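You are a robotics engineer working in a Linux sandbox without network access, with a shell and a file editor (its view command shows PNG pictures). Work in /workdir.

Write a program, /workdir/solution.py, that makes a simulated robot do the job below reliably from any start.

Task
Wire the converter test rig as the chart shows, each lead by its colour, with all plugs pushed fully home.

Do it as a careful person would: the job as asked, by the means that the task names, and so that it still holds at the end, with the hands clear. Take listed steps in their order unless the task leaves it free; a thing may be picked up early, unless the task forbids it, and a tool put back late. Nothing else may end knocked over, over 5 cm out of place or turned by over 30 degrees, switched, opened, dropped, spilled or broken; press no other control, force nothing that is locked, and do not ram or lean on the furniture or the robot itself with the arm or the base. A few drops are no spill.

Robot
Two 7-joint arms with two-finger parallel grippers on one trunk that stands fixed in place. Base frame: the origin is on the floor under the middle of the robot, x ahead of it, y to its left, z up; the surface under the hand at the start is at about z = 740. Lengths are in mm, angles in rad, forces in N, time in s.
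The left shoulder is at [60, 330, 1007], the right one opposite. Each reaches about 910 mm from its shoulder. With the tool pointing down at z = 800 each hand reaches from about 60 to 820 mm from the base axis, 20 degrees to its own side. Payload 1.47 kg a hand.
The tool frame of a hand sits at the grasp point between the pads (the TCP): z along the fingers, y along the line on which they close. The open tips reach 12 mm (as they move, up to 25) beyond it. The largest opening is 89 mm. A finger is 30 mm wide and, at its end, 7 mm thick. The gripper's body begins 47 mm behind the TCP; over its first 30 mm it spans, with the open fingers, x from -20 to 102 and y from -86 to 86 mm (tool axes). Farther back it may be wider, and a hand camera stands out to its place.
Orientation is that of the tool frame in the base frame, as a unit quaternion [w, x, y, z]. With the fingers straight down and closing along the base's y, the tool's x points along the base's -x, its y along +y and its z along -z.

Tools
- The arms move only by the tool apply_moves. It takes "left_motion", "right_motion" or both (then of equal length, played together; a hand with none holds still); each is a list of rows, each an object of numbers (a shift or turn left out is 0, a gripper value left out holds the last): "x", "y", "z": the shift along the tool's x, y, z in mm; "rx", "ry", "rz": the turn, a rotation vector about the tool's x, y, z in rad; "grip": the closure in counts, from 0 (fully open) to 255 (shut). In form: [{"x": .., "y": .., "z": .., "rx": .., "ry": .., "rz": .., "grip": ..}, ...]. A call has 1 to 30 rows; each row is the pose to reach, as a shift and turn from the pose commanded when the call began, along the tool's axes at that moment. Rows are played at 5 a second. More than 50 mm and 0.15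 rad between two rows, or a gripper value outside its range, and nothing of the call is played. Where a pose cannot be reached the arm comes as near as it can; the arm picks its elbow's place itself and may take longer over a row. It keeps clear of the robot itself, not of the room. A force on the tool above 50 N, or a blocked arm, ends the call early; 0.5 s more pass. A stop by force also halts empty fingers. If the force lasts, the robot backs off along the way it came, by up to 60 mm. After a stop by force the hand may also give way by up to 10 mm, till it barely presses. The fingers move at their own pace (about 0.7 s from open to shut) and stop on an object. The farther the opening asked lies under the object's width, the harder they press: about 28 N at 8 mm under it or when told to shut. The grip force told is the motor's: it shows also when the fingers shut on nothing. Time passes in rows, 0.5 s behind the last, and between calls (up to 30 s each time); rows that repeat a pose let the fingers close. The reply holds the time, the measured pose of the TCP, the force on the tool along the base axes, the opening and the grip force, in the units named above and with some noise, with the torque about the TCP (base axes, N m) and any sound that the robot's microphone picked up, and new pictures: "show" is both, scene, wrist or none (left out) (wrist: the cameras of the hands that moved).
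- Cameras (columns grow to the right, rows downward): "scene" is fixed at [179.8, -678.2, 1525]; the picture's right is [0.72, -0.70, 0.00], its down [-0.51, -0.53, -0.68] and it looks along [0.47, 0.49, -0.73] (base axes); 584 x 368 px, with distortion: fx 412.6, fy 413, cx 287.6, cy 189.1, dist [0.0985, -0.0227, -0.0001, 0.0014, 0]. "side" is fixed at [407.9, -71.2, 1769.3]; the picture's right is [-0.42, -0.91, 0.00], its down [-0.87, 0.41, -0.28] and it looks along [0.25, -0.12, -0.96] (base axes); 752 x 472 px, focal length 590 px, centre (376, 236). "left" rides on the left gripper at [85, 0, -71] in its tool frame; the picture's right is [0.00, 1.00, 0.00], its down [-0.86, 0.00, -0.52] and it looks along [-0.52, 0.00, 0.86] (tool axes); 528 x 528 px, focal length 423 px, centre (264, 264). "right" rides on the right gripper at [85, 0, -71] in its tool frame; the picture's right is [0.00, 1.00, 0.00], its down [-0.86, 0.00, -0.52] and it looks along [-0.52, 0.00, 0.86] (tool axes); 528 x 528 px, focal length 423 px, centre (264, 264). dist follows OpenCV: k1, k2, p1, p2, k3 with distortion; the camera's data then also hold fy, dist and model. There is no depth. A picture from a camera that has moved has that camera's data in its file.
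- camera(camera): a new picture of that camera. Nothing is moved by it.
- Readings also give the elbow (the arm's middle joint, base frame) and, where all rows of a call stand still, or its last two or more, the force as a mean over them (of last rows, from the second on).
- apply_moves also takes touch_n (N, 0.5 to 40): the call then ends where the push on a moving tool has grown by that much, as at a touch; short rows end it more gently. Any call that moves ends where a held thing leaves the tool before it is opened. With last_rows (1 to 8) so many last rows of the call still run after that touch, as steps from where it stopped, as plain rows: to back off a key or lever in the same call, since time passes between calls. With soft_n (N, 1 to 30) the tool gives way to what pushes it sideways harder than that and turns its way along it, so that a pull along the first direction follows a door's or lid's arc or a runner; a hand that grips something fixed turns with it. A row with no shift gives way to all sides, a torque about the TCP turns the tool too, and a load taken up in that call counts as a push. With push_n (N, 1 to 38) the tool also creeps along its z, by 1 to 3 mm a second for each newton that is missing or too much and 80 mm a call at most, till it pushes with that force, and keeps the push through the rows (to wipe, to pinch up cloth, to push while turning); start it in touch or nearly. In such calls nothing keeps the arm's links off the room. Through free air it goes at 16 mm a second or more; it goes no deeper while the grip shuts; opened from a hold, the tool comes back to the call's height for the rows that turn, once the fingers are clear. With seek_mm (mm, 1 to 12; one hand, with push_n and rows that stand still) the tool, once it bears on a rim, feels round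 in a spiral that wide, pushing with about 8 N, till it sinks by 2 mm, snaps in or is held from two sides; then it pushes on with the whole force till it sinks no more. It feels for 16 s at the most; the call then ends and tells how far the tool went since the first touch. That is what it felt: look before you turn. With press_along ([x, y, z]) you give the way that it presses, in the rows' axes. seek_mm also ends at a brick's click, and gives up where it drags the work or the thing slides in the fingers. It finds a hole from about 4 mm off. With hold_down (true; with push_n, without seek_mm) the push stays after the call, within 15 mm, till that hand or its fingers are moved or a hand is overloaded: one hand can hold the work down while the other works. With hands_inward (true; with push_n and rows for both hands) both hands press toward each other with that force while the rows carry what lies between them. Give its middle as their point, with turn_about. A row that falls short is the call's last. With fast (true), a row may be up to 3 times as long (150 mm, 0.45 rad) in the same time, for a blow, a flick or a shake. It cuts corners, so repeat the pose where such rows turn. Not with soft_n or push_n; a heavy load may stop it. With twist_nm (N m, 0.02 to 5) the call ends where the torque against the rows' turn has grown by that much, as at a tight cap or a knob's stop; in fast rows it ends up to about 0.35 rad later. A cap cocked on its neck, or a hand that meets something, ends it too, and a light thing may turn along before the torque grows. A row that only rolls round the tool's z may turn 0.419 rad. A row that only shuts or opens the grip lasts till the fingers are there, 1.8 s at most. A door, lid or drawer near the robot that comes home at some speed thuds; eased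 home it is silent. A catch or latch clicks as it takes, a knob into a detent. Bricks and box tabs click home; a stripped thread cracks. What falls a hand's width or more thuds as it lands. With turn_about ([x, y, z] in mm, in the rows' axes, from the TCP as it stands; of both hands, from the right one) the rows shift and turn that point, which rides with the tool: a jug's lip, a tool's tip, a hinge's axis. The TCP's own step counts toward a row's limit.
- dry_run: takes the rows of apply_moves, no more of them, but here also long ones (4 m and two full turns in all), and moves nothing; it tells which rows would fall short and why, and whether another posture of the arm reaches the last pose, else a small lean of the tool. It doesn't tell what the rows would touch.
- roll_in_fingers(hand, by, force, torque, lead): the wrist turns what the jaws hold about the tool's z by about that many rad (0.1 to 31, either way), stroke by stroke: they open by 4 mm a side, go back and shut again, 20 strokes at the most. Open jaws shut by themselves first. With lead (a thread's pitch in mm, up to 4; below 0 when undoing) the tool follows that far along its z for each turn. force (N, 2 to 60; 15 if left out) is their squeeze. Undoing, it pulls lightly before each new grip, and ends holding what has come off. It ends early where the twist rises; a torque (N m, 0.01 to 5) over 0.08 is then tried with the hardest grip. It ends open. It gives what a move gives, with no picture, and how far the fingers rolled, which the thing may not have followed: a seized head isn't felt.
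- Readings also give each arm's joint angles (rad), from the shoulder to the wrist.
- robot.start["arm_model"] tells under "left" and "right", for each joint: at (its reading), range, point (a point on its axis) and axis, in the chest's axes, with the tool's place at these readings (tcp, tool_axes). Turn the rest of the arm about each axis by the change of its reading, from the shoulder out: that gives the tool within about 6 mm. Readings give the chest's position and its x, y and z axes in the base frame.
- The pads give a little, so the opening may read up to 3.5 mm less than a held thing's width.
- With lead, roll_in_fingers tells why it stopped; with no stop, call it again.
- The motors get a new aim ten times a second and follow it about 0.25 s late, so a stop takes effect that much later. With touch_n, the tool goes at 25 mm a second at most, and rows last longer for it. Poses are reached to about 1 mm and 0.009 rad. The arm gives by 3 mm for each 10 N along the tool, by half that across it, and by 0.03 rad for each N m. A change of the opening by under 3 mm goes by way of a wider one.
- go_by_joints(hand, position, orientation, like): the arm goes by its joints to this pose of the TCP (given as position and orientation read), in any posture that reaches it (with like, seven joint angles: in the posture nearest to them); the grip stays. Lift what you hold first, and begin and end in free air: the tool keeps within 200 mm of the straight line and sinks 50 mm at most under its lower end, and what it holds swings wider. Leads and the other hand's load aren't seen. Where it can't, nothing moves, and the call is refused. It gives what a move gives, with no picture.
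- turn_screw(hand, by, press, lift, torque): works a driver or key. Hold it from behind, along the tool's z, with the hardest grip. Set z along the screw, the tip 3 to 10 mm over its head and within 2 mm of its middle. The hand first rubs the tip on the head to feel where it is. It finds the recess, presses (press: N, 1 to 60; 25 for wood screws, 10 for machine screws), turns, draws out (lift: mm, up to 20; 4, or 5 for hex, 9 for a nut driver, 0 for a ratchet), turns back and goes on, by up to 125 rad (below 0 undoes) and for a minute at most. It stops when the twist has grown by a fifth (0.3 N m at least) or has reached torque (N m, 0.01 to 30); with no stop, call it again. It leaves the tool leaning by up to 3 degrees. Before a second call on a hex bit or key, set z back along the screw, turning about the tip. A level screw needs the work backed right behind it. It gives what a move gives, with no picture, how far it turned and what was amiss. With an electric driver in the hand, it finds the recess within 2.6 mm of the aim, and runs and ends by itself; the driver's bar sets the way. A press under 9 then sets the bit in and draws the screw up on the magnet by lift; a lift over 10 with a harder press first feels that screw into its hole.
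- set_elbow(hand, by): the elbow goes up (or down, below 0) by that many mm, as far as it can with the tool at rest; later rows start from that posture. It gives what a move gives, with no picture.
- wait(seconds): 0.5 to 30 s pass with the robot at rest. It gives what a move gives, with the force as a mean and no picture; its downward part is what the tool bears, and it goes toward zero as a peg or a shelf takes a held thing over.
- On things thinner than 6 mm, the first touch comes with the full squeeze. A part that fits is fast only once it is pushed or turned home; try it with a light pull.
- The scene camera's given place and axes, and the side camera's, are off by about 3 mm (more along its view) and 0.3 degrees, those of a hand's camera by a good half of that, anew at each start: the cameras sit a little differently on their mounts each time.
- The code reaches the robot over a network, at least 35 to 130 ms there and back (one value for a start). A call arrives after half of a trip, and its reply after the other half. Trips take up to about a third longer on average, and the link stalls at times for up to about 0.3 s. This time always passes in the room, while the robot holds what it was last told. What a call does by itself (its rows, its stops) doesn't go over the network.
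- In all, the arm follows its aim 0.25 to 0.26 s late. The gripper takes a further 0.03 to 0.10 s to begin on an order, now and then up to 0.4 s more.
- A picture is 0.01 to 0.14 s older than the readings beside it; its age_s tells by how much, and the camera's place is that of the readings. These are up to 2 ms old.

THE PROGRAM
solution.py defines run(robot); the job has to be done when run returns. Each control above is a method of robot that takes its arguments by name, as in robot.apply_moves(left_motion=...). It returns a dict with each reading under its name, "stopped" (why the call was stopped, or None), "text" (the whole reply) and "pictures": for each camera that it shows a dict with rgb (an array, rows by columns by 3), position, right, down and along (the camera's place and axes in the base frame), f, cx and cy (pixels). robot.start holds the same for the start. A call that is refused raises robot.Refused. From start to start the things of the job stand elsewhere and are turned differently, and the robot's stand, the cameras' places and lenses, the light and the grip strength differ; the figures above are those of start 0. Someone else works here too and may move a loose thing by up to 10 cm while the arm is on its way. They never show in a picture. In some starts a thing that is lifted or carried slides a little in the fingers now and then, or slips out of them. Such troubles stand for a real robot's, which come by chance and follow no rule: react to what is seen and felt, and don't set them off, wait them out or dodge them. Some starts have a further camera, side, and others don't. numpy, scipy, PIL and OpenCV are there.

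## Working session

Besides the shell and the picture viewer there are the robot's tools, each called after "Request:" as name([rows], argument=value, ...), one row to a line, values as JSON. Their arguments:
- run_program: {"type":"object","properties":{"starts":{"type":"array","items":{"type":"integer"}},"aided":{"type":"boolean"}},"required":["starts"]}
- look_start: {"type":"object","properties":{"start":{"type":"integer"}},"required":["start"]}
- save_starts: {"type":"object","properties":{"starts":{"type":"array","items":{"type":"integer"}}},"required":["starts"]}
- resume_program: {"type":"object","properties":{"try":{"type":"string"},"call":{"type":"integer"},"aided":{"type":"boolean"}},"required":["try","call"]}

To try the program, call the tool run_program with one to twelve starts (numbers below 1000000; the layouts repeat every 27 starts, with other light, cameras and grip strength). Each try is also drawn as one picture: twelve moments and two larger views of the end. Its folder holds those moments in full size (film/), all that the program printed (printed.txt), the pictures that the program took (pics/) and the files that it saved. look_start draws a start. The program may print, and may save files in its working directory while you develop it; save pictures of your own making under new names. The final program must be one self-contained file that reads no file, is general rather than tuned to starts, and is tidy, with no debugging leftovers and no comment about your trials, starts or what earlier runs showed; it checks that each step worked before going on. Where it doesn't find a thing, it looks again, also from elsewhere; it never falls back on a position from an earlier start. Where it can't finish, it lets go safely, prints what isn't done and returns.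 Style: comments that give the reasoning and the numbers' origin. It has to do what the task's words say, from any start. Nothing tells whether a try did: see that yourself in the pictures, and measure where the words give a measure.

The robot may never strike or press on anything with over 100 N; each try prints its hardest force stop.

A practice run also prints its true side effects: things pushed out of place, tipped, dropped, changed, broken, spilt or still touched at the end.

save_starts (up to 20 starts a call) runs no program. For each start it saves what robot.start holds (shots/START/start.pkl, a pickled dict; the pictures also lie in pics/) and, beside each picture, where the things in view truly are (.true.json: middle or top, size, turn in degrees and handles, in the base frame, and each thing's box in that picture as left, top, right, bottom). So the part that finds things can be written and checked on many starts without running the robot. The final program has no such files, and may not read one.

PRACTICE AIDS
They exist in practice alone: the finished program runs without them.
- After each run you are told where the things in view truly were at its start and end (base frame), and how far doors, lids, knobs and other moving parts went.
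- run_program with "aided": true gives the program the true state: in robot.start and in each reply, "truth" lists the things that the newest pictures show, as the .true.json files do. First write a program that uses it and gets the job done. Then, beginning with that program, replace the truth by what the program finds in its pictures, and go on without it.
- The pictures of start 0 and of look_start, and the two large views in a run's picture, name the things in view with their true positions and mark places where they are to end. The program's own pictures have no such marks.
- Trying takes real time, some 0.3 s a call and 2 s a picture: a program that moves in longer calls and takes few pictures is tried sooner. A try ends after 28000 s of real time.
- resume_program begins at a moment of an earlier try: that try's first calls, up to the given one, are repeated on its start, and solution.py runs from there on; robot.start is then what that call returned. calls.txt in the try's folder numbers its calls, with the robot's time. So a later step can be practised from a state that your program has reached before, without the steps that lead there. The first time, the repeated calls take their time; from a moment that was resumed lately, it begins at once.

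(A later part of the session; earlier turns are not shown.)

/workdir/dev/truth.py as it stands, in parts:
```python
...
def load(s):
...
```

```bash
cd /workdir && cat src/e_job.py
```

```text
# ---------------------------------------------------------------------------
# The job
# ---------------------------------------------------------------------------
WIRING = {"yellow": ("AMMETER COM", "CONVERTER IN +"), "green": ("LOAD 1", "CONVERTER OUT +"),
          "black": ("SUPPLY -", "CONVERTER IN -"), "red": ("SUPPLY +", "AMMETER A"),
          "blue": ("LOAD 2", "CONVERTER OUT -")}
# Holds as (lean, camera on the pin's side, cost).  Under 10 degrees of lean the level
# hand comes too near the table; over 20 the cable runs into the camera.  The other
# holds only serve to move a plug to where one of the first can be had.
PLUGGING_HOLDS = ((15, False, 0), (10, False, 1), (20, False, 2))
MOVING_HOLDS = ((15, False, 0), (0, False, 1), (0, True, 2), (20, True, 2), (35, False, 3), (45, True, 4),
                (55, False, 5), (70, True, 6), (75, False, 7), (-20, False, 3), (-40, False, 4))
# Where to look for a plug that is not where it was, in the rig frame.
SEARCH_SPOTS = ([(-100, y, 0) for y in (-320, -160, 0, 160, 320)] + [(40, y, 50) for y in (-110, 110)]
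                + [(60, y, 0) for y in (-320, 320)] + [(-250, y, 0) for y in (-300, 0, 300)]
                + [(-60, y, 0) for y in (-480, 480)])
PROBE_FORCE, PUSH_FORCES = 6.0, (20.0, 24.0, 28.0)  # a straight pin slides in at 3 N and snaps home at 11 N
PROUD = 2.5  # a picture tells a standing plug's height to 2 mm

Grasp = collections.namedtuple("Grasp", "cost hand held place axes way opening plugging")


class Job(Cell):
    def __init__(self, robot):
        super().__init__(robot)
        self.wiring = WIRING
        self.loose = {colour: [] for colour in WIRING}  # last seen; a score of 0 marks one that may have moved
        self.random = np.random.default_rng(0)
        self.whim = 0.0  # noise on the costs, so that a retry is not a repeat

    # --- finding plugs ---
    def notice(self, views, wanted=None):
        """Note the loose plugs in some pictures; returns those of the wanted colour."""
        found = {}
        for colour, known in self.loose.items():
            free = 2 - list(self.plugged.values()).count(colour)
            plugs = find_plugs(views, colour, self.rig) if free else []
            found[colour] = [p for p in plugs if p.score > (0.8 if colour == wanted else 0.88)
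                             and np.linalg.norm(self.standing_points() - p.middle, axis=1).min(initial=99) > 10]
            others = [k for k in known if all(np.linalg.norm(k.middle - p.middle) > 25 for p in found[colour])]
            self.loose[colour] = (found[colour] + others)[:free]
        return found.get(wanted)

    def disturb(self, colour):
        for plug in self.loose[colour]:
            plug.score = 0.0

    def search(self, colour, name):
        """Loose plugs of a colour: as last seen, else from a look there, else from a look everywhere."""
        if self.loose[colour] and all(plug.score for plug in self.loose[colour]):
            return self.loose[colour]
        targets = [plug.middle for plug in self.loose[colour]]
        near = targets[0] if targets else self.rig.socket(name)
        targets += sorted(self.rig.to_base(SEARCH_SPOTS), key=lambda spot: np.linalg.norm(spot - near))
        for target in targets:
            with going_on():
                swing = self.whim * self.random.uniform(-8, 8)
                first = self.look(target, 300, aside=-45, swing=swing)
                plugs = self.notice([first, self.look(target, 300, [self.active], 45, swing)], colour)
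                if plugs:
                    return plugs
        raise Trouble(f"no loose {colour} plug is to be seen")

    # --- planning ---
    def insertions(self, hand, held, name):
        """Ways to stand a held plug in a socket, best first, as (cost, yaw, posture)."""
        options = []
        for swing in range(-50, 51, 10):
            place, axes = upright_pose(held, self.rig.socket(name) - PIN_LENGTH * UP, self.rig.yaw + swing)
            room = self.clearance(place, axes)
            if room > 4 and hand.arm.solve(place + 60 * UP, axes) is not None:
                for strain, posture in hand.arm.postures(place, axes):
                    under = self.arm_clearance(hand.arm, posture)
                    if under > 10:
                        cost = max(0, 12 - room) + max(0, 20 - under) / 4 + abs(swing) / 20 + 4 * strain
                        options.append((cost + self.whim * self.random.random(), self.rig.yaw + swing, posture))
        return sorted(options, key=lambda option: option[0])

    def grasps(self, plug, hands, holds):
        """Ways to take a plug that leave the hand room, best first; reach is not yet checked."""
        others = [p.spine() for plugs in self.loose.values() for p in plugs if np.linalg.norm(p.middle - plug.middle) > 8]
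        others = np.array(others).reshape(-1, 3)
        level, found = np.cross(UP, plug.axis) + (0, 1e-4, 0), []
        for (lean, flipped, cost), roll in itertools.product(holds, range(0, 360, 20)):
            for bite in (5.3, 4.0):  # the deeper one leaves the pads 0.7 mm over the board
                held = held_plug(lean, bite, flipped)
                place, axes = pose_for(held, plug.middle, plug.axis, turn(plug.axis * np.radians(roll)) @ level)
                if axes[2, 2] < 0.1 and self.pad_clearance(place, axes) > -0.5:
                    break
            else:
                continue
            room = self.clearance(place, axes)
            if room < 3:
                continue
            # The way out leads square off the plug and upward, in the plane of the pads.
            way = 0.5 * UP - unit(axes[:, 2] - plug.axis * (plug.axis @ axes[:, 2]))
            way = unit(way - axes[:, 1] * (way @ axes[:, 1]))
            crowd, opening = min((extra + 3 * max(0, BODY_RADIUS + 2 - hand_distance(place, axes, width, others)), width)
                                 for extra, width in ((0, OPENING), (1, NARROW_OPENING)))
            total = cost + crowd + 10 * abs(axes[2, 1]) + 2 * (5.3 - bite) + max(0, 8 - room)
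            found += [Grasp(total + 2 * (hand is not self.active) + self.whim * self.random.random(),
                            hand, held, place, axes, way, opening, holds is PLUGGING_HOLDS) for hand in hands]
        return sorted(found, key=lambda grasp: grasp.cost)

    def in_reach(self, grasp):
        return all(self.reach(grasp.hand, grasp.place + out * grasp.way, grasp.axes) is not None for out in (0, 80))

    def plugging_grasp(self, plug, hands, name, known):
        """The best grasp from which a plug can go straight into a socket, or None.
        known remembers what each hold costs at the socket."""
        best = None
        for grasp in self.grasps(plug, hands, PLUGGING_HOLDS):
            if best and grasp.cost > best.cost:
                break
            key = grasp.hand.side, round(grasp.held.axis[2], 2)
            if key not in known:
                known[key] = min((option[0] for option in self.insertions(grasp.hand, grasp.held, name)), default=np.inf)
            if grasp.cost + known[key] < (best.cost if best else np.inf) and self.in_reach(grasp):
                best = grasp._replace(cost=grasp.cost + known[key])
        return best

    def plan(self, plugs, name):
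        """The plug to take and the grasp for it.  The plug nearer to the socket goes
        first, as it drags the other the least."""
        plans, known, hands = [], {}, self.hands.values()
        for plug in plugs:
            grasp = (self.plugging_grasp(plug, hands, name, known)
                     or next(filter(self.in_reach, self.grasps(plug, hands, MOVING_HOLDS)), None))
            if grasp:
                distance = np.linalg.norm(plug.middle - self.rig.socket(name))
                plans.append((grasp.cost + distance / 10 + 30 * (not grasp.plugging), plug, grasp))
        if not plans:
            raise Trouble("the hand finds no room to take the plug")
        return min(plans, key=lambda plan: plan[0])[1:]

    # --- taking and laying down ---
    def study(self, grasp, colour, plug):
        """Measure a plug from two close pictures, taken either side of the way in."""
        hand, aside = grasp.hand, 38 * heading(bearing(grasp.axes[:, 1]))
        for lift in (0, 30, 60):
            places = [grasp.place + 70 * grasp.way + lift * UP + side * aside for side in (1, -1)]
            if all(min(self.clearance(p, grasp.axes), self.pad_clearance(p, grasp.axes)) > 8 for p in places):
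                break
        places.sort(key=lambda place: np.linalg.norm(place - hand.arm.shoulder))
        self.travel(hand, places[0], grasp.axes, OPENING)
        views = [self.snap(hand)]
        hand.play(places[1], grasp.axes, 40.0)  # any baseline serves, so falling short does no harm
        views.append(self.snap(hand))
        plugs = self.notice(views, colour)
        if not plugs:
            raise Trouble(f"the {colour} plug is no longer where it was")
        return refine_plug(views, colour, self.rig, min(plugs, key=lambda p: np.linalg.norm(p.middle - plug.middle)))

    def take(self, colour, name):
        """Find a plug and lift it; True if it is held so that it can go into the socket."""
        plug, grasp = self.plan(self.search(colour, name), name)
        for _ in range(3):
            before = grasp
            plug, grasp = self.plan([self.study(grasp, colour, plug)], name)
            if (grasp.hand is before.hand and np.linalg.norm(grasp.place - before.place) < 25
                    and np.linalg.norm(turn_between(grasp.axes, before.axes)) < 0.45):
                break
        else:
            raise Trouble(f"the {colour} plug looks different each time")
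        hand = grasp.hand
        hand.move(grasp.place + 22 * grasp.way, grasp.axes, opening=grasp.opening)
        if hand.feel(grasp.place - hand.place, 3, step=2.5):
            hand.move(hand.place + 0.5 * grasp.way)
        short = (hand.measured()[0] - grasp.place) @ grasp.way
        if short > 4.5:
            raise Trouble(f"the fingers met something {short:.0f} mm short of the {colour} plug")
        width = hand.open_to(0)
        if not hand.grips():
            raise Trouble(f"the fingers shut to {width} mm, not on the {colour} plug")
        # The pads have centred the plug; the picture corrects the rest.
        view = self.snap(hand)
        held = plug.seen_from(*view.tool_pose())
        hand.held = Plug(held.middle * (1, 0, 1), held.axis * (1, 0, 1))
        self.loose[colour] = [p for p in self.loose[colour] if np.linalg.norm(p.middle - plug.middle) > 15]
        self.disturb(colour)
        # A wider grip has caught a cable as well; a short one holds by the pads' corners only.
        fit = grasp.plugging and width < 2 * BODY_RADIUS + 1.3 and short < 2.5 and fit_held([view], hand.held, 0.7)
        if fit:
            hand.held, hand.marks = fit
        hand.move(hand.place + 40 * grasp.way, step=15)
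        return bool(fit)

    def resting_pose(self, hand, spot, yaw):
        """A pose that sets the held plug down at a spot as flat as the hand allows, or None."""
        for rise, side in itertools.product((0, -20, 20, -40, -60), (90, -90)):
            place, axes = pose_for(hand.held, spot + 50 * UP, heading(yaw, rise), heading(yaw + side))
            lowest = min(hand.held.moved(place, axes).spine()[2:, 2].min() - BODY_RADIUS, (place + PADS @ axes.T)[:, 2].min())
            place[2] += spot[2] - lowest
            if axes[2, 2] < 0 and self.clearance(place, axes) > 6 and self.reach(hand, place, axes) is not None:
                return place, axes
        return None

    def lay_down(self, hand, colour, name):
        """Put the held plug on a free part of the board from which it can go into its socket."""
        here, socket = hand.held.moved(*hand.measured()).middle, self.rig.socket(name)
        ends = [self.rig.socket(n) for n, c in self.plugged.items() if c == colour] + [p.middle for p in self.loose[colour]]
        anchor = ends[0] if ends else socket
        others = np.array([p.middle for plugs in self.loose.values() for p in plugs] + [here])
        spots = self.rig.to_base([(x, y, 0) for x in (-160, -120) for y in range(-360, 361, 30)])
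        # The shortest cable is 290 mm long and spends 80 of them on its bend at a standing plug.
        reach = max(210, np.linalg.norm((here - anchor)[:2]))
        spots = [s for s in spots if np.linalg.norm((s - anchor)[:2]) < reach and np.linalg.norm(others - s, axis=1).min() > 50]
        spots.sort(key=lambda spot: np.linalg.norm(spot - here) + np.linalg.norm(spot - socket) + 20 * self.whim * self.random.random())
        choice, known = None, {}
        for spot, swing in itertools.product(spots, (0, -35, 35)):
            yaw = bearing(spot - anchor - 60 * heading(self.rig.yaw)) + swing  # as its cable would have it
            pose = self.resting_pose(hand, spot, yaw)
            if pose:
                choice = choice or pose
                if self.plugging_grasp(Plug(spot + BODY_RADIUS * UP, heading(yaw)), self.hands.values(), name, known):
                    choice = pose
                    break
        if not choice:
            raise Trouble(f"there is no place to lay the {colour} plug down")
        self.travel(hand, choice[0] + 30 * UP, choice[1], OPENING)
        hand.feel(-34 * UP, 3, step=3)
        self.let_go(hand, colour)
        hand.move(hand.place + 50 * UP, step=15)

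    def let_go(self, hand, colour):
        """Open the fingers and remember where the plug was held last."""
        plug = hand.held.moved(*hand.measured())
        self.loose[colour].insert(0, Plug(np.append(plug.middle[:2], self.rig.origin[2]), plug.axis))
        hand.held = None
        hand.open_to(OPENING)

    # --- plugging in ---
    def carry(self, hand, name):
        """Stand the held plug 35 mm over its socket, coming from the front, where no
        cable arches.  Returns the yaw of the fingers."""
        socket, depth = self.rig.socket(name), SOCKETS[name][0]
        options = self.insertions(hand, hand.held, name)
        options.sort(key=lambda option: option[0] + np.abs(option[2] - hand.angles()).max())
        for (_, yaw, posture), (height, back) in itertools.product(options[:6], ((35, 60 + depth), (35, 35 + depth), (70, 20))):
            goals = [hand.arm.solve(*upright_pose(hand.held, socket + h * UP - b * heading(yaw), yaw), like=posture)
                     for h, b in ((height, back), (35, 0))]
            if all(goal is not None and np.abs(goal - posture).max() < 1 for goal in goals):
                postures = self.route(hand, goals)
                if postures:
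                    hand.glide(postures)
                    return yaw
        raise Trouble(f"the hand has no free way to {name}")

    def has_slipped(self, hand, view):
        """A plug that stays put in the fingers keeps its rim to 1 px and its back to 2 px."""
        if not hand.grips():
            raise Trouble("the plug has left the fingers")
        fit = fit_held([view], hand.held, 4.0)
        return not fit or (np.abs(fit[1] - hand.marks)[:2].max(1) > (1.5, 2.6)).any()

    def measure_hold(self, hand, view):
        views, start = [view], hand.place
        for side in (-1, 1):
            hand.move(start + 10 * UP + 12 * side * hand.axes[:, 1])
            views.append(self.snap(hand))
        fit = fit_held(views, hand.held, 4.0)
        if not fit:
            raise Trouble("the plug has slid out of its place in the fingers")
        hand.held, hand.marks = fit

    def find_hole(self, hand, name, yaw, view, doubt):
        """Set the pin down where the hole most likely is, until it sinks in.  The hole
        draws it in from 1 mm off, so each miss rules out that much.  The pin is lifted
        between tries: dragged over the panel, the plug would turn in the fingers."""
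        def tip_in(pose):
            return pose[0] + pose[1] @ hand.held.at(PIN_TIP)

        ring = find_ring(view, self.rig, name)
        # Aim by what this one picture shows, so that the arm's own errors drop out.
        aim = (self.rig.socket(name) if ring is None else ring) + tip_in(hand.measured()) - tip_in(view.tool_pose())
        grid = pixel_grid(6, 6, 0.25)
        distance = np.linalg.norm(grid, axis=1)
        belief = np.exp(-0.5 * (distance / doubt) ** 2) + 0.05 * np.exp(-0.5 * (distance / doubt / 2) ** 2)
        for count in range(9):
            offset = grid[cv2.GaussianBlur(belief.reshape(49, 49), (0, 0), 3).argmax()]  # the arm scatters by 0.7 mm
            hand.move(*upright_pose(hand.held, aim + np.append(offset, 2 + 2 * doubt), yaw), step=15)
            hand.sounds.clear()
            hand.feel(-(22 + 2 * doubt) * UP, PROBE_FORCE)
            if -7 < (tip_in(hand.measured()) - aim)[2] < -2.5:  # a pin that enters askew rubs
                hand.feel(-12 * UP, PROBE_FORCE + 3)
            landed = tip_in(hand.measured()) - aim
            if landed[2] < -7:
                # A pin in the hole stops at the catch.  Going all the way, the plug was not upright.
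                return hand.grips() and (landed[2] > 1 - PIN_LENGTH or "snap" in hand.sounds)
            belief *= 1 - 0.9 * np.exp(-np.linalg.norm(grid - landed[:2], axis=1) ** 4)
            hand.move(hand.place + 4 * UP)
            if count % 3 == 1 and self.has_slipped(hand, self.snap(hand)):
                break
        return False

    def push_home(self, hand, colour, name, yaw, forces):
        """Push the plug down, let go and draw back; returns its height as it then looks."""
        self.plugged[name], hand.held = colour, None
        for k, force in enumerate(forces):
            if k:  # a canted pin jams; let go, it straightens in its hole
                hand.move(hand.place + 2 * UP)
                hand.open_to(0)
            hand.feel(-(14 + force) * UP, force, step=2)  # the level hand gives by 1 mm for each newton
            hand.open_to(OPENING - 2)
            if "snap" in hand.sounds:
                break
        hand.move(hand.place - 45 * hand.axes[:, 2], step=15)
        height = standing_height(self.snap(hand), colour, self.rig.socket(name))
        away = hand.place - (30 + SOCKETS[name][0]) * heading(yaw) + 30 * UP
        hand.glide([hand.arm.bend(hand.angles(), np.zeros(3), away)])
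        return height

    def insert(self, hand, colour, name):
        doubt = 1.0
        for _ in range(4):
            yaw = self.carry(hand, name)
            view = self.snap(hand)
            if self.has_slipped(hand, view):
                print(f"The {colour} plug has slid in the fingers.")
                self.measure_hold(hand, view)
            elif self.find_hole(hand, name, yaw, view, doubt):
                height = self.push_home(hand, colour, name, yaw, PUSH_FORCES)
                if "snap" not in hand.sounds or (height or 0) > PROUD:
                    self.press(colour, name, height)
                return
            else:
                hand.move(hand.place + 30 * UP, step=15)
            doubt = 2.0
        raise Trouble(f"the {colour} pin does not find the hole of {name}")

    def press(self, colour, name, height):
        """Grip a plug that stands in its socket and push it home."""
        del self.plugged[name]
        held = held_plug(15, 5.3)
        held.middle += 2 * held.axis  # a higher grip makes sure that the pads stay off the panel
        options = [(cost, yaw, hand) for hand in self.hands.values() for cost, yaw, _ in self.insertions(hand, held, name)]
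        self.plugged[name] = colour
        if not options:
            raise Trouble(f"no hand gets at the plug in {name}")
        _, yaw, hand = min(options, key=lambda option: option[0] + 2 * (option[2] is not self.active))
        place, axes = upright_pose(held, self.rig.socket(name) + (max(height or 0, 0) - PIN_LENGTH) * UP, yaw)
        self.travel(hand, place - 55 * axes[:, 2], axes, OPENING)
        hand.feel(place - hand.place, 4, step=4)
        hand.sounds.clear()
        hand.open_to(0)
        if not hand.grips():
            del self.plugged[name]
            raise Trouble(f"no plug stands in {name}")
        height = self.push_home(hand, colour, name, yaw, PUSH_FORCES[1:])
        if (height or 0) > PROUD:
            raise Trouble(f"the plug in {name} still stands {height} mm proud")

    # --- the whole ---
    def recover(self, colour, name):
        """Get the hand empty and clear after a step has gone wrong."""
        hand = self.active
        self.disturb(colour)
        if not hand:
            return
        with going_on():
            if hand.held and hand.grips():
                if self.room_along(hand, [hand.angles()] * 2) < 20:
                    hand.move(hand.place + 30 * UP, step=15)
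                self.lay_down(hand, colour, name)
        with going_on():
            if hand.held:
                if hand.grips():
                    hand.feel(-150 * UP, 3, step=5)  # set it down where it is rather than drop it
                self.let_go(hand, colour)
            elif hand.reading("width") < NARROW_OPENING - 2:
                hand.open_to(OPENING)
            if self.room_along(hand, [hand.angles()] * 2) < 20:
                hand.move(hand.place - 45 * hand.axes[:, 2], step=15)

    def wire(self, colour, name):
        """Get a plug of a colour into a socket, in a few attempts."""
        for attempt in range(6):
            if name in self.plugged:
                print(f"The {colour} plug is in {name}.")
                return
            self.whim = min(attempt, 3)
            try:
                if self.take(colour, name):
                    self.insert(self.active, colour, name)
                else:
                    print(f"Moving the {colour} plug to a better place.")
                    self.lay_down(self.active, colour, name)
            except Trouble as trouble:
                print(f"{name}: {trouble}.")
                self.recover(colour, name)

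    def heights(self):
        """How far the right plug stands out of each socket, None where none shows.  One plug
        can hide another, so the sockets still in doubt get a look from either side."""
        seen = {name: [] for names in self.wiring.values() for name in names}
        for swing, y in itertools.product((0, 30, -30), (-130, 0, 130)):
            doubtful = [name for name, heights in seen.items() if not heights or np.median(heights) > PROUD]
            if any(abs(SOCKETS[name][1] - y) < 70 for name in doubtful):
                with going_on():
                    view = self.look(self.rig.to_base((0, y, 60)), 220, swing=swing, tilts=(70, 80))
                    for colour, names in self.wiring.items():
                        for name in names:
                            height = standing_height(view, colour, self.rig.socket(name))
                            seen[name] += [] if height is None else [height]
        return {name: np.median(heights) if heights else None for name, heights in seen.items()}

    def check(self):
        """Look at all sockets and press each plug that does not look home.  Returns the
        sockets that are not done and whether a hand has touched any plug."""
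        faults, touched = [], False
        for name, height in self.heights().items():
            colour = next(colour for colour, names in self.wiring.items() if name in names)
            if height is None and name not in self.plugged:
                faults.append(name)
                continue
            self.plugged[name] = colour
            if height is None or height > PROUD:
                touched = True
                try:
                    self.press(colour, name, height)
                except Trouble as trouble:
                    print(f"{name}: {trouble}.")
                    self.recover(colour, name)
                    faults.append(name)
        return faults, touched

    def do(self):
        """Returns the sockets that are not done."""
        for hand in list(self.hands.values()) * 2:  # one may have to go before the other can
            with going_on():
                self.park(hand)
        self.locate_rig()
        for hand in self.hands_for(self.rig.origin):
            self.calibrate(hand)
            for y in (0, 300) if hand.side == "left" else (0, -300):
                with going_on():
                    self.notice([self.look(self.rig.to_base((-70, y, 0)), 380, [hand], tilts=(31, 45, 60))])
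        # A plug in the front row bars the way to the socket behind it, so the leads
        # that go to the back row come first.
        leads = sorted(self.wiring, key=lambda colour: -max(SOCKETS[name][0] for name in self.wiring[colour]))
        for _ in range(3):
            for colour in leads:
                for name in self.wiring[colour]:
                    if name not in self.plugged:
                        self.wire(colour, name)
            faults, touched = self.check()
            if not faults and not touched:
                break
        return faults


def run(robot):
    job, faults = Job(robot), list(SOCKETS)
    with going_on():
        faults = job.do()
    if job.active:
        with going_on():
            job.park(job.active)
    print("Not done: " + ", ".join(faults) if faults else "All ten plugs are home.")
```

```bash
cd /workdir && cat dev/trace.py && cat dev/sum.py && cat dev/notes.sh && cat dev/tr.sh && ls runs | tail -30 && python3 - <<'E'
import json
d=json.load(open('shots/3/pics/000_side.true.json')) if __import__('os').path.exists('shots/3/pics/000_side.true.json') else None
import glob
f=glob.glob('shots/3/**/*scene*.true.json',recursive=True)[0]
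d=json.load(open(f))
t=d if isinstance(d,list) else d.get('things',d)
for x in t: print(str(x)[:170])
E
```

```text
# ---- dev only ----
import pickle as _pk, time as _tm, traceback as _tb
class _Tr:
    def __init__(s, r):
        s._r=r; s.start=r.start; s.Refused=r.Refused; s.n=0; s.f=open('trace.txt','w'); s.log=[]
    def __getattr__(s,name):
        fn=getattr(s._r,name)
        def call(**kw):
            s.n+=1
            try: r=fn(**kw)
            except s.Refused as e:
                s.f.write(f"{s.n} {name} REFUSED {e}\n"); s.f.flush(); raise
            line=f"{s.n} {name}"
            if name=='camera':
                line+=' '+kw['camera']
            elif name=='dry_run':
                line+=' '+r['text'][:200].replace('\n',' ')
            else:
                sides=[x for x in('left','right') if x+'_motion' in kw or kw.get('hand')==x]
                for x in sides:
                    line+=f" {x[0].upper()} n={len(kw.get(x+'_motion',[]))} t={r['time_s']} p={np.round(r[x+'_position']).astype(int).tolist()} q={np.round(r[x+'_joint angles'],2).tolist()} e={int(r[x+'_elbow'][2])} w={r[x+'_width']} F={r[x+'_ft_force']}"
                known=('position','orientation','ft_force','ft_torque','width','grip_force','joint angles','elbow')
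                ex={k:v for k,v in r.items() if k not in('text','pictures','time_s','chest position','chest axes','truth','stops so far') and k.split('_',1)[-1] not in known and v is not None and 'joints allow' not in k and not k.startswith('stopped in') and not k.endswith('mean force')}
                if ex: line+=' '+str(ex)[:330]
            s.f.write(line+'\n'); s.f.flush()
            s.log.append((s.n,name,kw,{k:v for k,v in r.items() if k!='pictures'}))
            return r
        return call
_run=run
def run(robot):
    np.set_printoptions(precision=1, suppress=True, linewidth=200, legacy="1.25")
    t=_Tr(robot)
    import builtins
    _p=builtins.print
    def pr(*a,**k):
        _p(*a,**k); _p('   #',*a,file=t.f); t.f.flush()
    globals()['print']=pr
    def note(*a): _p('   >',*a,file=t.f); t.f.flush()
    J=[None]
    def fmt(x):
        job=J[0]
        if isinstance(x,Plug):
            if abs(x.middle[2])<100: return f"held{x.middle.round(1)} lean{np.degrees(np.arcsin(x.axis[2])):.1f}/{x.axis[1]:.2f}"
            return f"P{job.rig.to_rig(x.middle).round(1)} y{wrap(bearing(x.axis)-job.rig.yaw):.0f} r{np.degrees(np.arcsin(x.axis[2])):.0f} s{x.score:.2f}"
        if isinstance(x,Grasp): return f"G({x.hand.side[0]} c{x.cost:.1f} lean{np.degrees(np.arcsin(x.held.axis[2])):.0f}{'F' if x.held.axis[0]>0 else ''} o{x.opening:.0f} {'plug' if x.plugging else 'MOVE'})"
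        if isinstance(x,np.ndarray): return str(x.round(1).tolist())
        if isinstance(x,(list,tuple)): return '['+', '.join(fmt(v) for v in x)+']'
        if isinstance(x,dict): return '{'+', '.join(f'{k}:{fmt(v)}' for k,v in x.items())+'}'
        if isinstance(x,float): return f'{x:.1f}'
        return str(x)
    def wrapm(cls,name,extra=None):
        f=getattr(cls,name)
        def g(self,*a,**k):
            J[0]=self; t0=_tm.time(); r=f(self,*a,**k); note(name,fmt(r),extra(self,*a) if extra else '',f'({_tm.time()-t0:.0f}s)'); return r
        setattr(cls,name,g)
    for n in('search','plan','study','take','carry','has_slipped','find_hole','heights','check'): wrapm(Job,n)
    wrapm(Job,'push_home',lambda j,h,*a:[x for x in h.sounds if x!='None'])
    wrapm(Job,'calibrate',lambda j,h:f"{j.rig.origin.round(2).tolist()} {j.rig.yaw:.2f} {(j.mounts[h.side]*[1,1,1,1e3,1e3,1e3]).round(1).tolist()}")
    def wrapf(name):
        f=globals()[name]
        def g(*a,**k):
            r=f(*a,**k); note(name,fmt(r)); return r
        globals()[name]=g
    wrapf('fit_held')
    _snap=Job.snap
    def snap(self,hand):
        v=_snap(self,hand)
        t.log.append((t.n,'state',{},dict(rig=None if not self.rig else (self.rig.origin,self.rig.yaw),mount=self.mounts[hand.side],white=v.white,plugged=dict(self.plugged),held=hand.held and (hand.held.middle,hand.held.axis),marks=hand.marks)))
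        return v
    Job.snap=snap
    _feel=Hand.feel
    def feel(self,shift,force,step=1.5):
        r=_feel(self,shift,force,step); job=self.job
        if self.held or force>10:
            h=self.held or getattr(self,'_h',None) or held_plug(15,5.3); self._h=h
            tip=job.rig.to_rig(h.moved(*self.measured()).at(PIN_TIP)); n=min(SOCKETS,key=lambda n:np.linalg.norm(tip-SOCKETS[n]))
            note('feel',force,r,n,fmt(tip-SOCKETS[n]),job.readings.get('heard') or '')
        return r
    Hand.feel=feel
    try: _run(t)
    except Exception: _p(_tb.format_exc()[-1200:])
    finally: _pk.dump(({k:v for k,v in robot.start.items() if k!='pictures'},t.log),open('trace.pkl','wb'))
# one line per run: probes (i = in, M = miss), pushes, events, final heights
import sys,glob,re,os
for d in sorted(glob.glob(f'/workdir/runs/{sys.argv[1]}*')):
    out=[]; hs=''
    for l in open(d+'/trace.txt'):
        l=l.strip()
        if l.startswith('> feel 6'): out.append('i' if float(re.search(r'(-?[\d.]+)\]',l).group(1))<-7 else 'M')
        elif l.startswith('> feel 2'): out.append('s' if 'snap' in l else '-')
        elif l.startswith('> push_home'): out.append(('' if l.split()[2]!='None' and abs(float(l.split()[2]))<=1.5 else '('+l.split()[2]+')')+' ')
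        elif 'slid' in l: out.append('[slid]')
        elif 'Moving the' in l: out.append('[relay]')
        elif 'left the tool' in l and l.startswith('#'): out.append('[drop]')
        elif l.startswith('#') and 'plug is in' not in l and 'All ten' not in l: out.append('['+l.split(':')[-1][-38:].strip()+']')
        elif l.startswith('> heights'):
            v=re.findall(r':(None|-?[\d.]+)',l); f=[float(x) for x in v if x!='None']; hs+=f" H{min(f,default=0)}..{max(f,default=0)}"+' None'*v.count('None')
    print(os.path.basename(d)[4:],''.join(out),hs)
#!/bin/sh
# notes.sh RUN [pattern] [width]: the notes of a trace, with the call number
f=$(ls -d /workdir/runs/$1*|head -1)/trace.txt
awk '$1+0>0{n=$1} /^   [>#]/{print n, $0}' $f | sed 's/  */ /g; s/, /,/g; s/ (0s)//; s/CONVERTER/C/g; s/AMMETER/A/g' | grep -E "${2:-.}" | cut -c1-${3:-170}
#!/bin/sh
# tr.sh RUN FROM TO [width]
f=$(ls -d /workdir/runs/$1*|head -1)/trace.txt
awk -v a=$2 -v b=$3 '$1+0>0{n=$1} n>=a&&n<=b' $f | sed "s/apply_moves/rows/; s/go_by_joints/joints/; s/, /,/g; s/; the commanded pose is now the measured one//; s/the force on the tool changed by as much as was asked/TOUCH/" | cut -c1-${4:-200}
003_start0
004_start0
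005_start0
006_start0
007_start0
008_start0
009_start0
010_start0
010_start17
011_start0
011_start17
012_start1
012_start11
012_start14
012_start2
012_start26
012_start3
012_start4
012_start5
012_start6
012_start9
{'name': 'red patch lead', 'centre': [569.0, -27.0, 751.0], 'corners': [[504.0, -54.0, 754.0], [623.0, -38.0, 750.0], [617.0, -6.0, 750.0], [499.0, -15.0, 754.0]], 'top_z
{'name': 'red banana plug', 'centre': [478.0, -57.0, 754.0], 'size': [12.0, 12.0, 55.0], 'yaw': -87.0, 'tilt': 90, 'foot_top_z': [748.0, 760.0], 'box': [334, 268, 359, 28
{'name': 'red banana plug', 'centre': [474.0, -18.0, 754.0], 'size': [12.0, 12.0, 55.0], 'yaw': 97.0, 'tilt': 90, 'foot_top_z': [748.0, 760.0], 'box': [344, 283, 370, 296
{'name': 'yellow patch lead', 'centre': [483.0, -282.0, 751.0], 'corners': [[473.0, -336.0, 750.0], [503.0, -335.0, 750.0], [496.0, -212.0, 754.0], [456.0, -217.0, 754.0]
{'name': 'yellow banana plug', 'centre': [453.0, -192.0, 754.0], 'size': [12.0, 12.0, 55.0], 'yaw': -177.0, 'tilt': 90, 'foot_top_z': [748.0, 760.0], 'box': [323, 217, 33
{'name': 'yellow banana plug', 'centre': [493.0, -187.0, 754.0], 'size': [12.0, 12.0, 55.0], 'yaw': 10.0, 'tilt': 90, 'foot_top_z': [748.0, 760.0], 'box': [308, 223, 321,
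{'name': 'black patch lead', 'centre': [559.0, 58.0, 750.0], 'corners': [[474.0, 28.0, 754.0], [636.0, 52.0, 750.0], [634.0, 76.0, 750.0], [469.0, 67.0, 754.0]], 'top_z':
{'name': 'black banana plug', 'centre': [449.0, 25.0, 754.0], 'size': [12.0, 12.0, 55.0], 'yaw': -84.0, 'tilt': 90, 'foot_top_z': [748.0, 760.0], 'box': [367, 297, 394, 3
{'name': 'black banana plug', 'centre': [444.0, 64.0, 754.0], 'size': [12.0, 12.0, 55.0], 'yaw': 97.0, 'tilt': 90, 'foot_top_z': [748.0, 760.0], 'box': [381, 314, 409, 32
{'name': 'green patch lead', 'centre': [629.0, -543.0, 751.0], 'corners': [[564.0, -571.0, 754.0], [684.0, -550.0, 750.0], [684.0, -521.0, 750.0], [559.0, -531.0, 754.0]]
{'name': 'green banana plug', 'centre': [539.0, -574.0, 754.0], 'size': [12.0, 12.0, 55.0], 'yaw': -90.0, 'tilt': 90, 'foot_top_z': [748.0, 760.0], 'box': [240, 143, 259,
{'name': 'green banana plug', 'centre': [534.0, -534.0, 754.0], 'size': [12.0, 12.0, 55.0], 'yaw': 102.0, 'tilt': 90, 'foot_top_z': [748.0, 760.0], 'box': [245, 150, 263,
{'name': 'blue patch lead', 'centre': [644.0, -627.0, 751.0], 'corners': [[574.0, -655.0, 754.0], [705.0, -631.0, 750.0], [702.0, -603.0, 750.0], [569.0, -616.0, 754.0]],
{'name': 'blue banana plug', 'centre': [548.0, -658.0, 754.0], 'size': [12.0, 12.0, 55.0], 'yaw': -85.0, 'tilt': 90, 'foot_top_z': [748.0, 760.0], 'box': [230, 130, 247, 
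{'name': 'blue banana plug', 'centre': [544.0, -619.0, 754.0], 'size': [12.0, 12.0, 55.0], 'yaw': -84.0, 'tilt': 90, 'foot_top_z': [748.0, 760.0], 'box': [234, 137, 252, 
{'name': 'test rig kit board', 'centre': [585.0, -287.0, 744.0], 'size': [780.0, 350.0, 8.0], 'yaw': -83.0, 'tilt': 0, 'foot_top_z': [740.0, 748.0], 'box': [147, 124, 441
```

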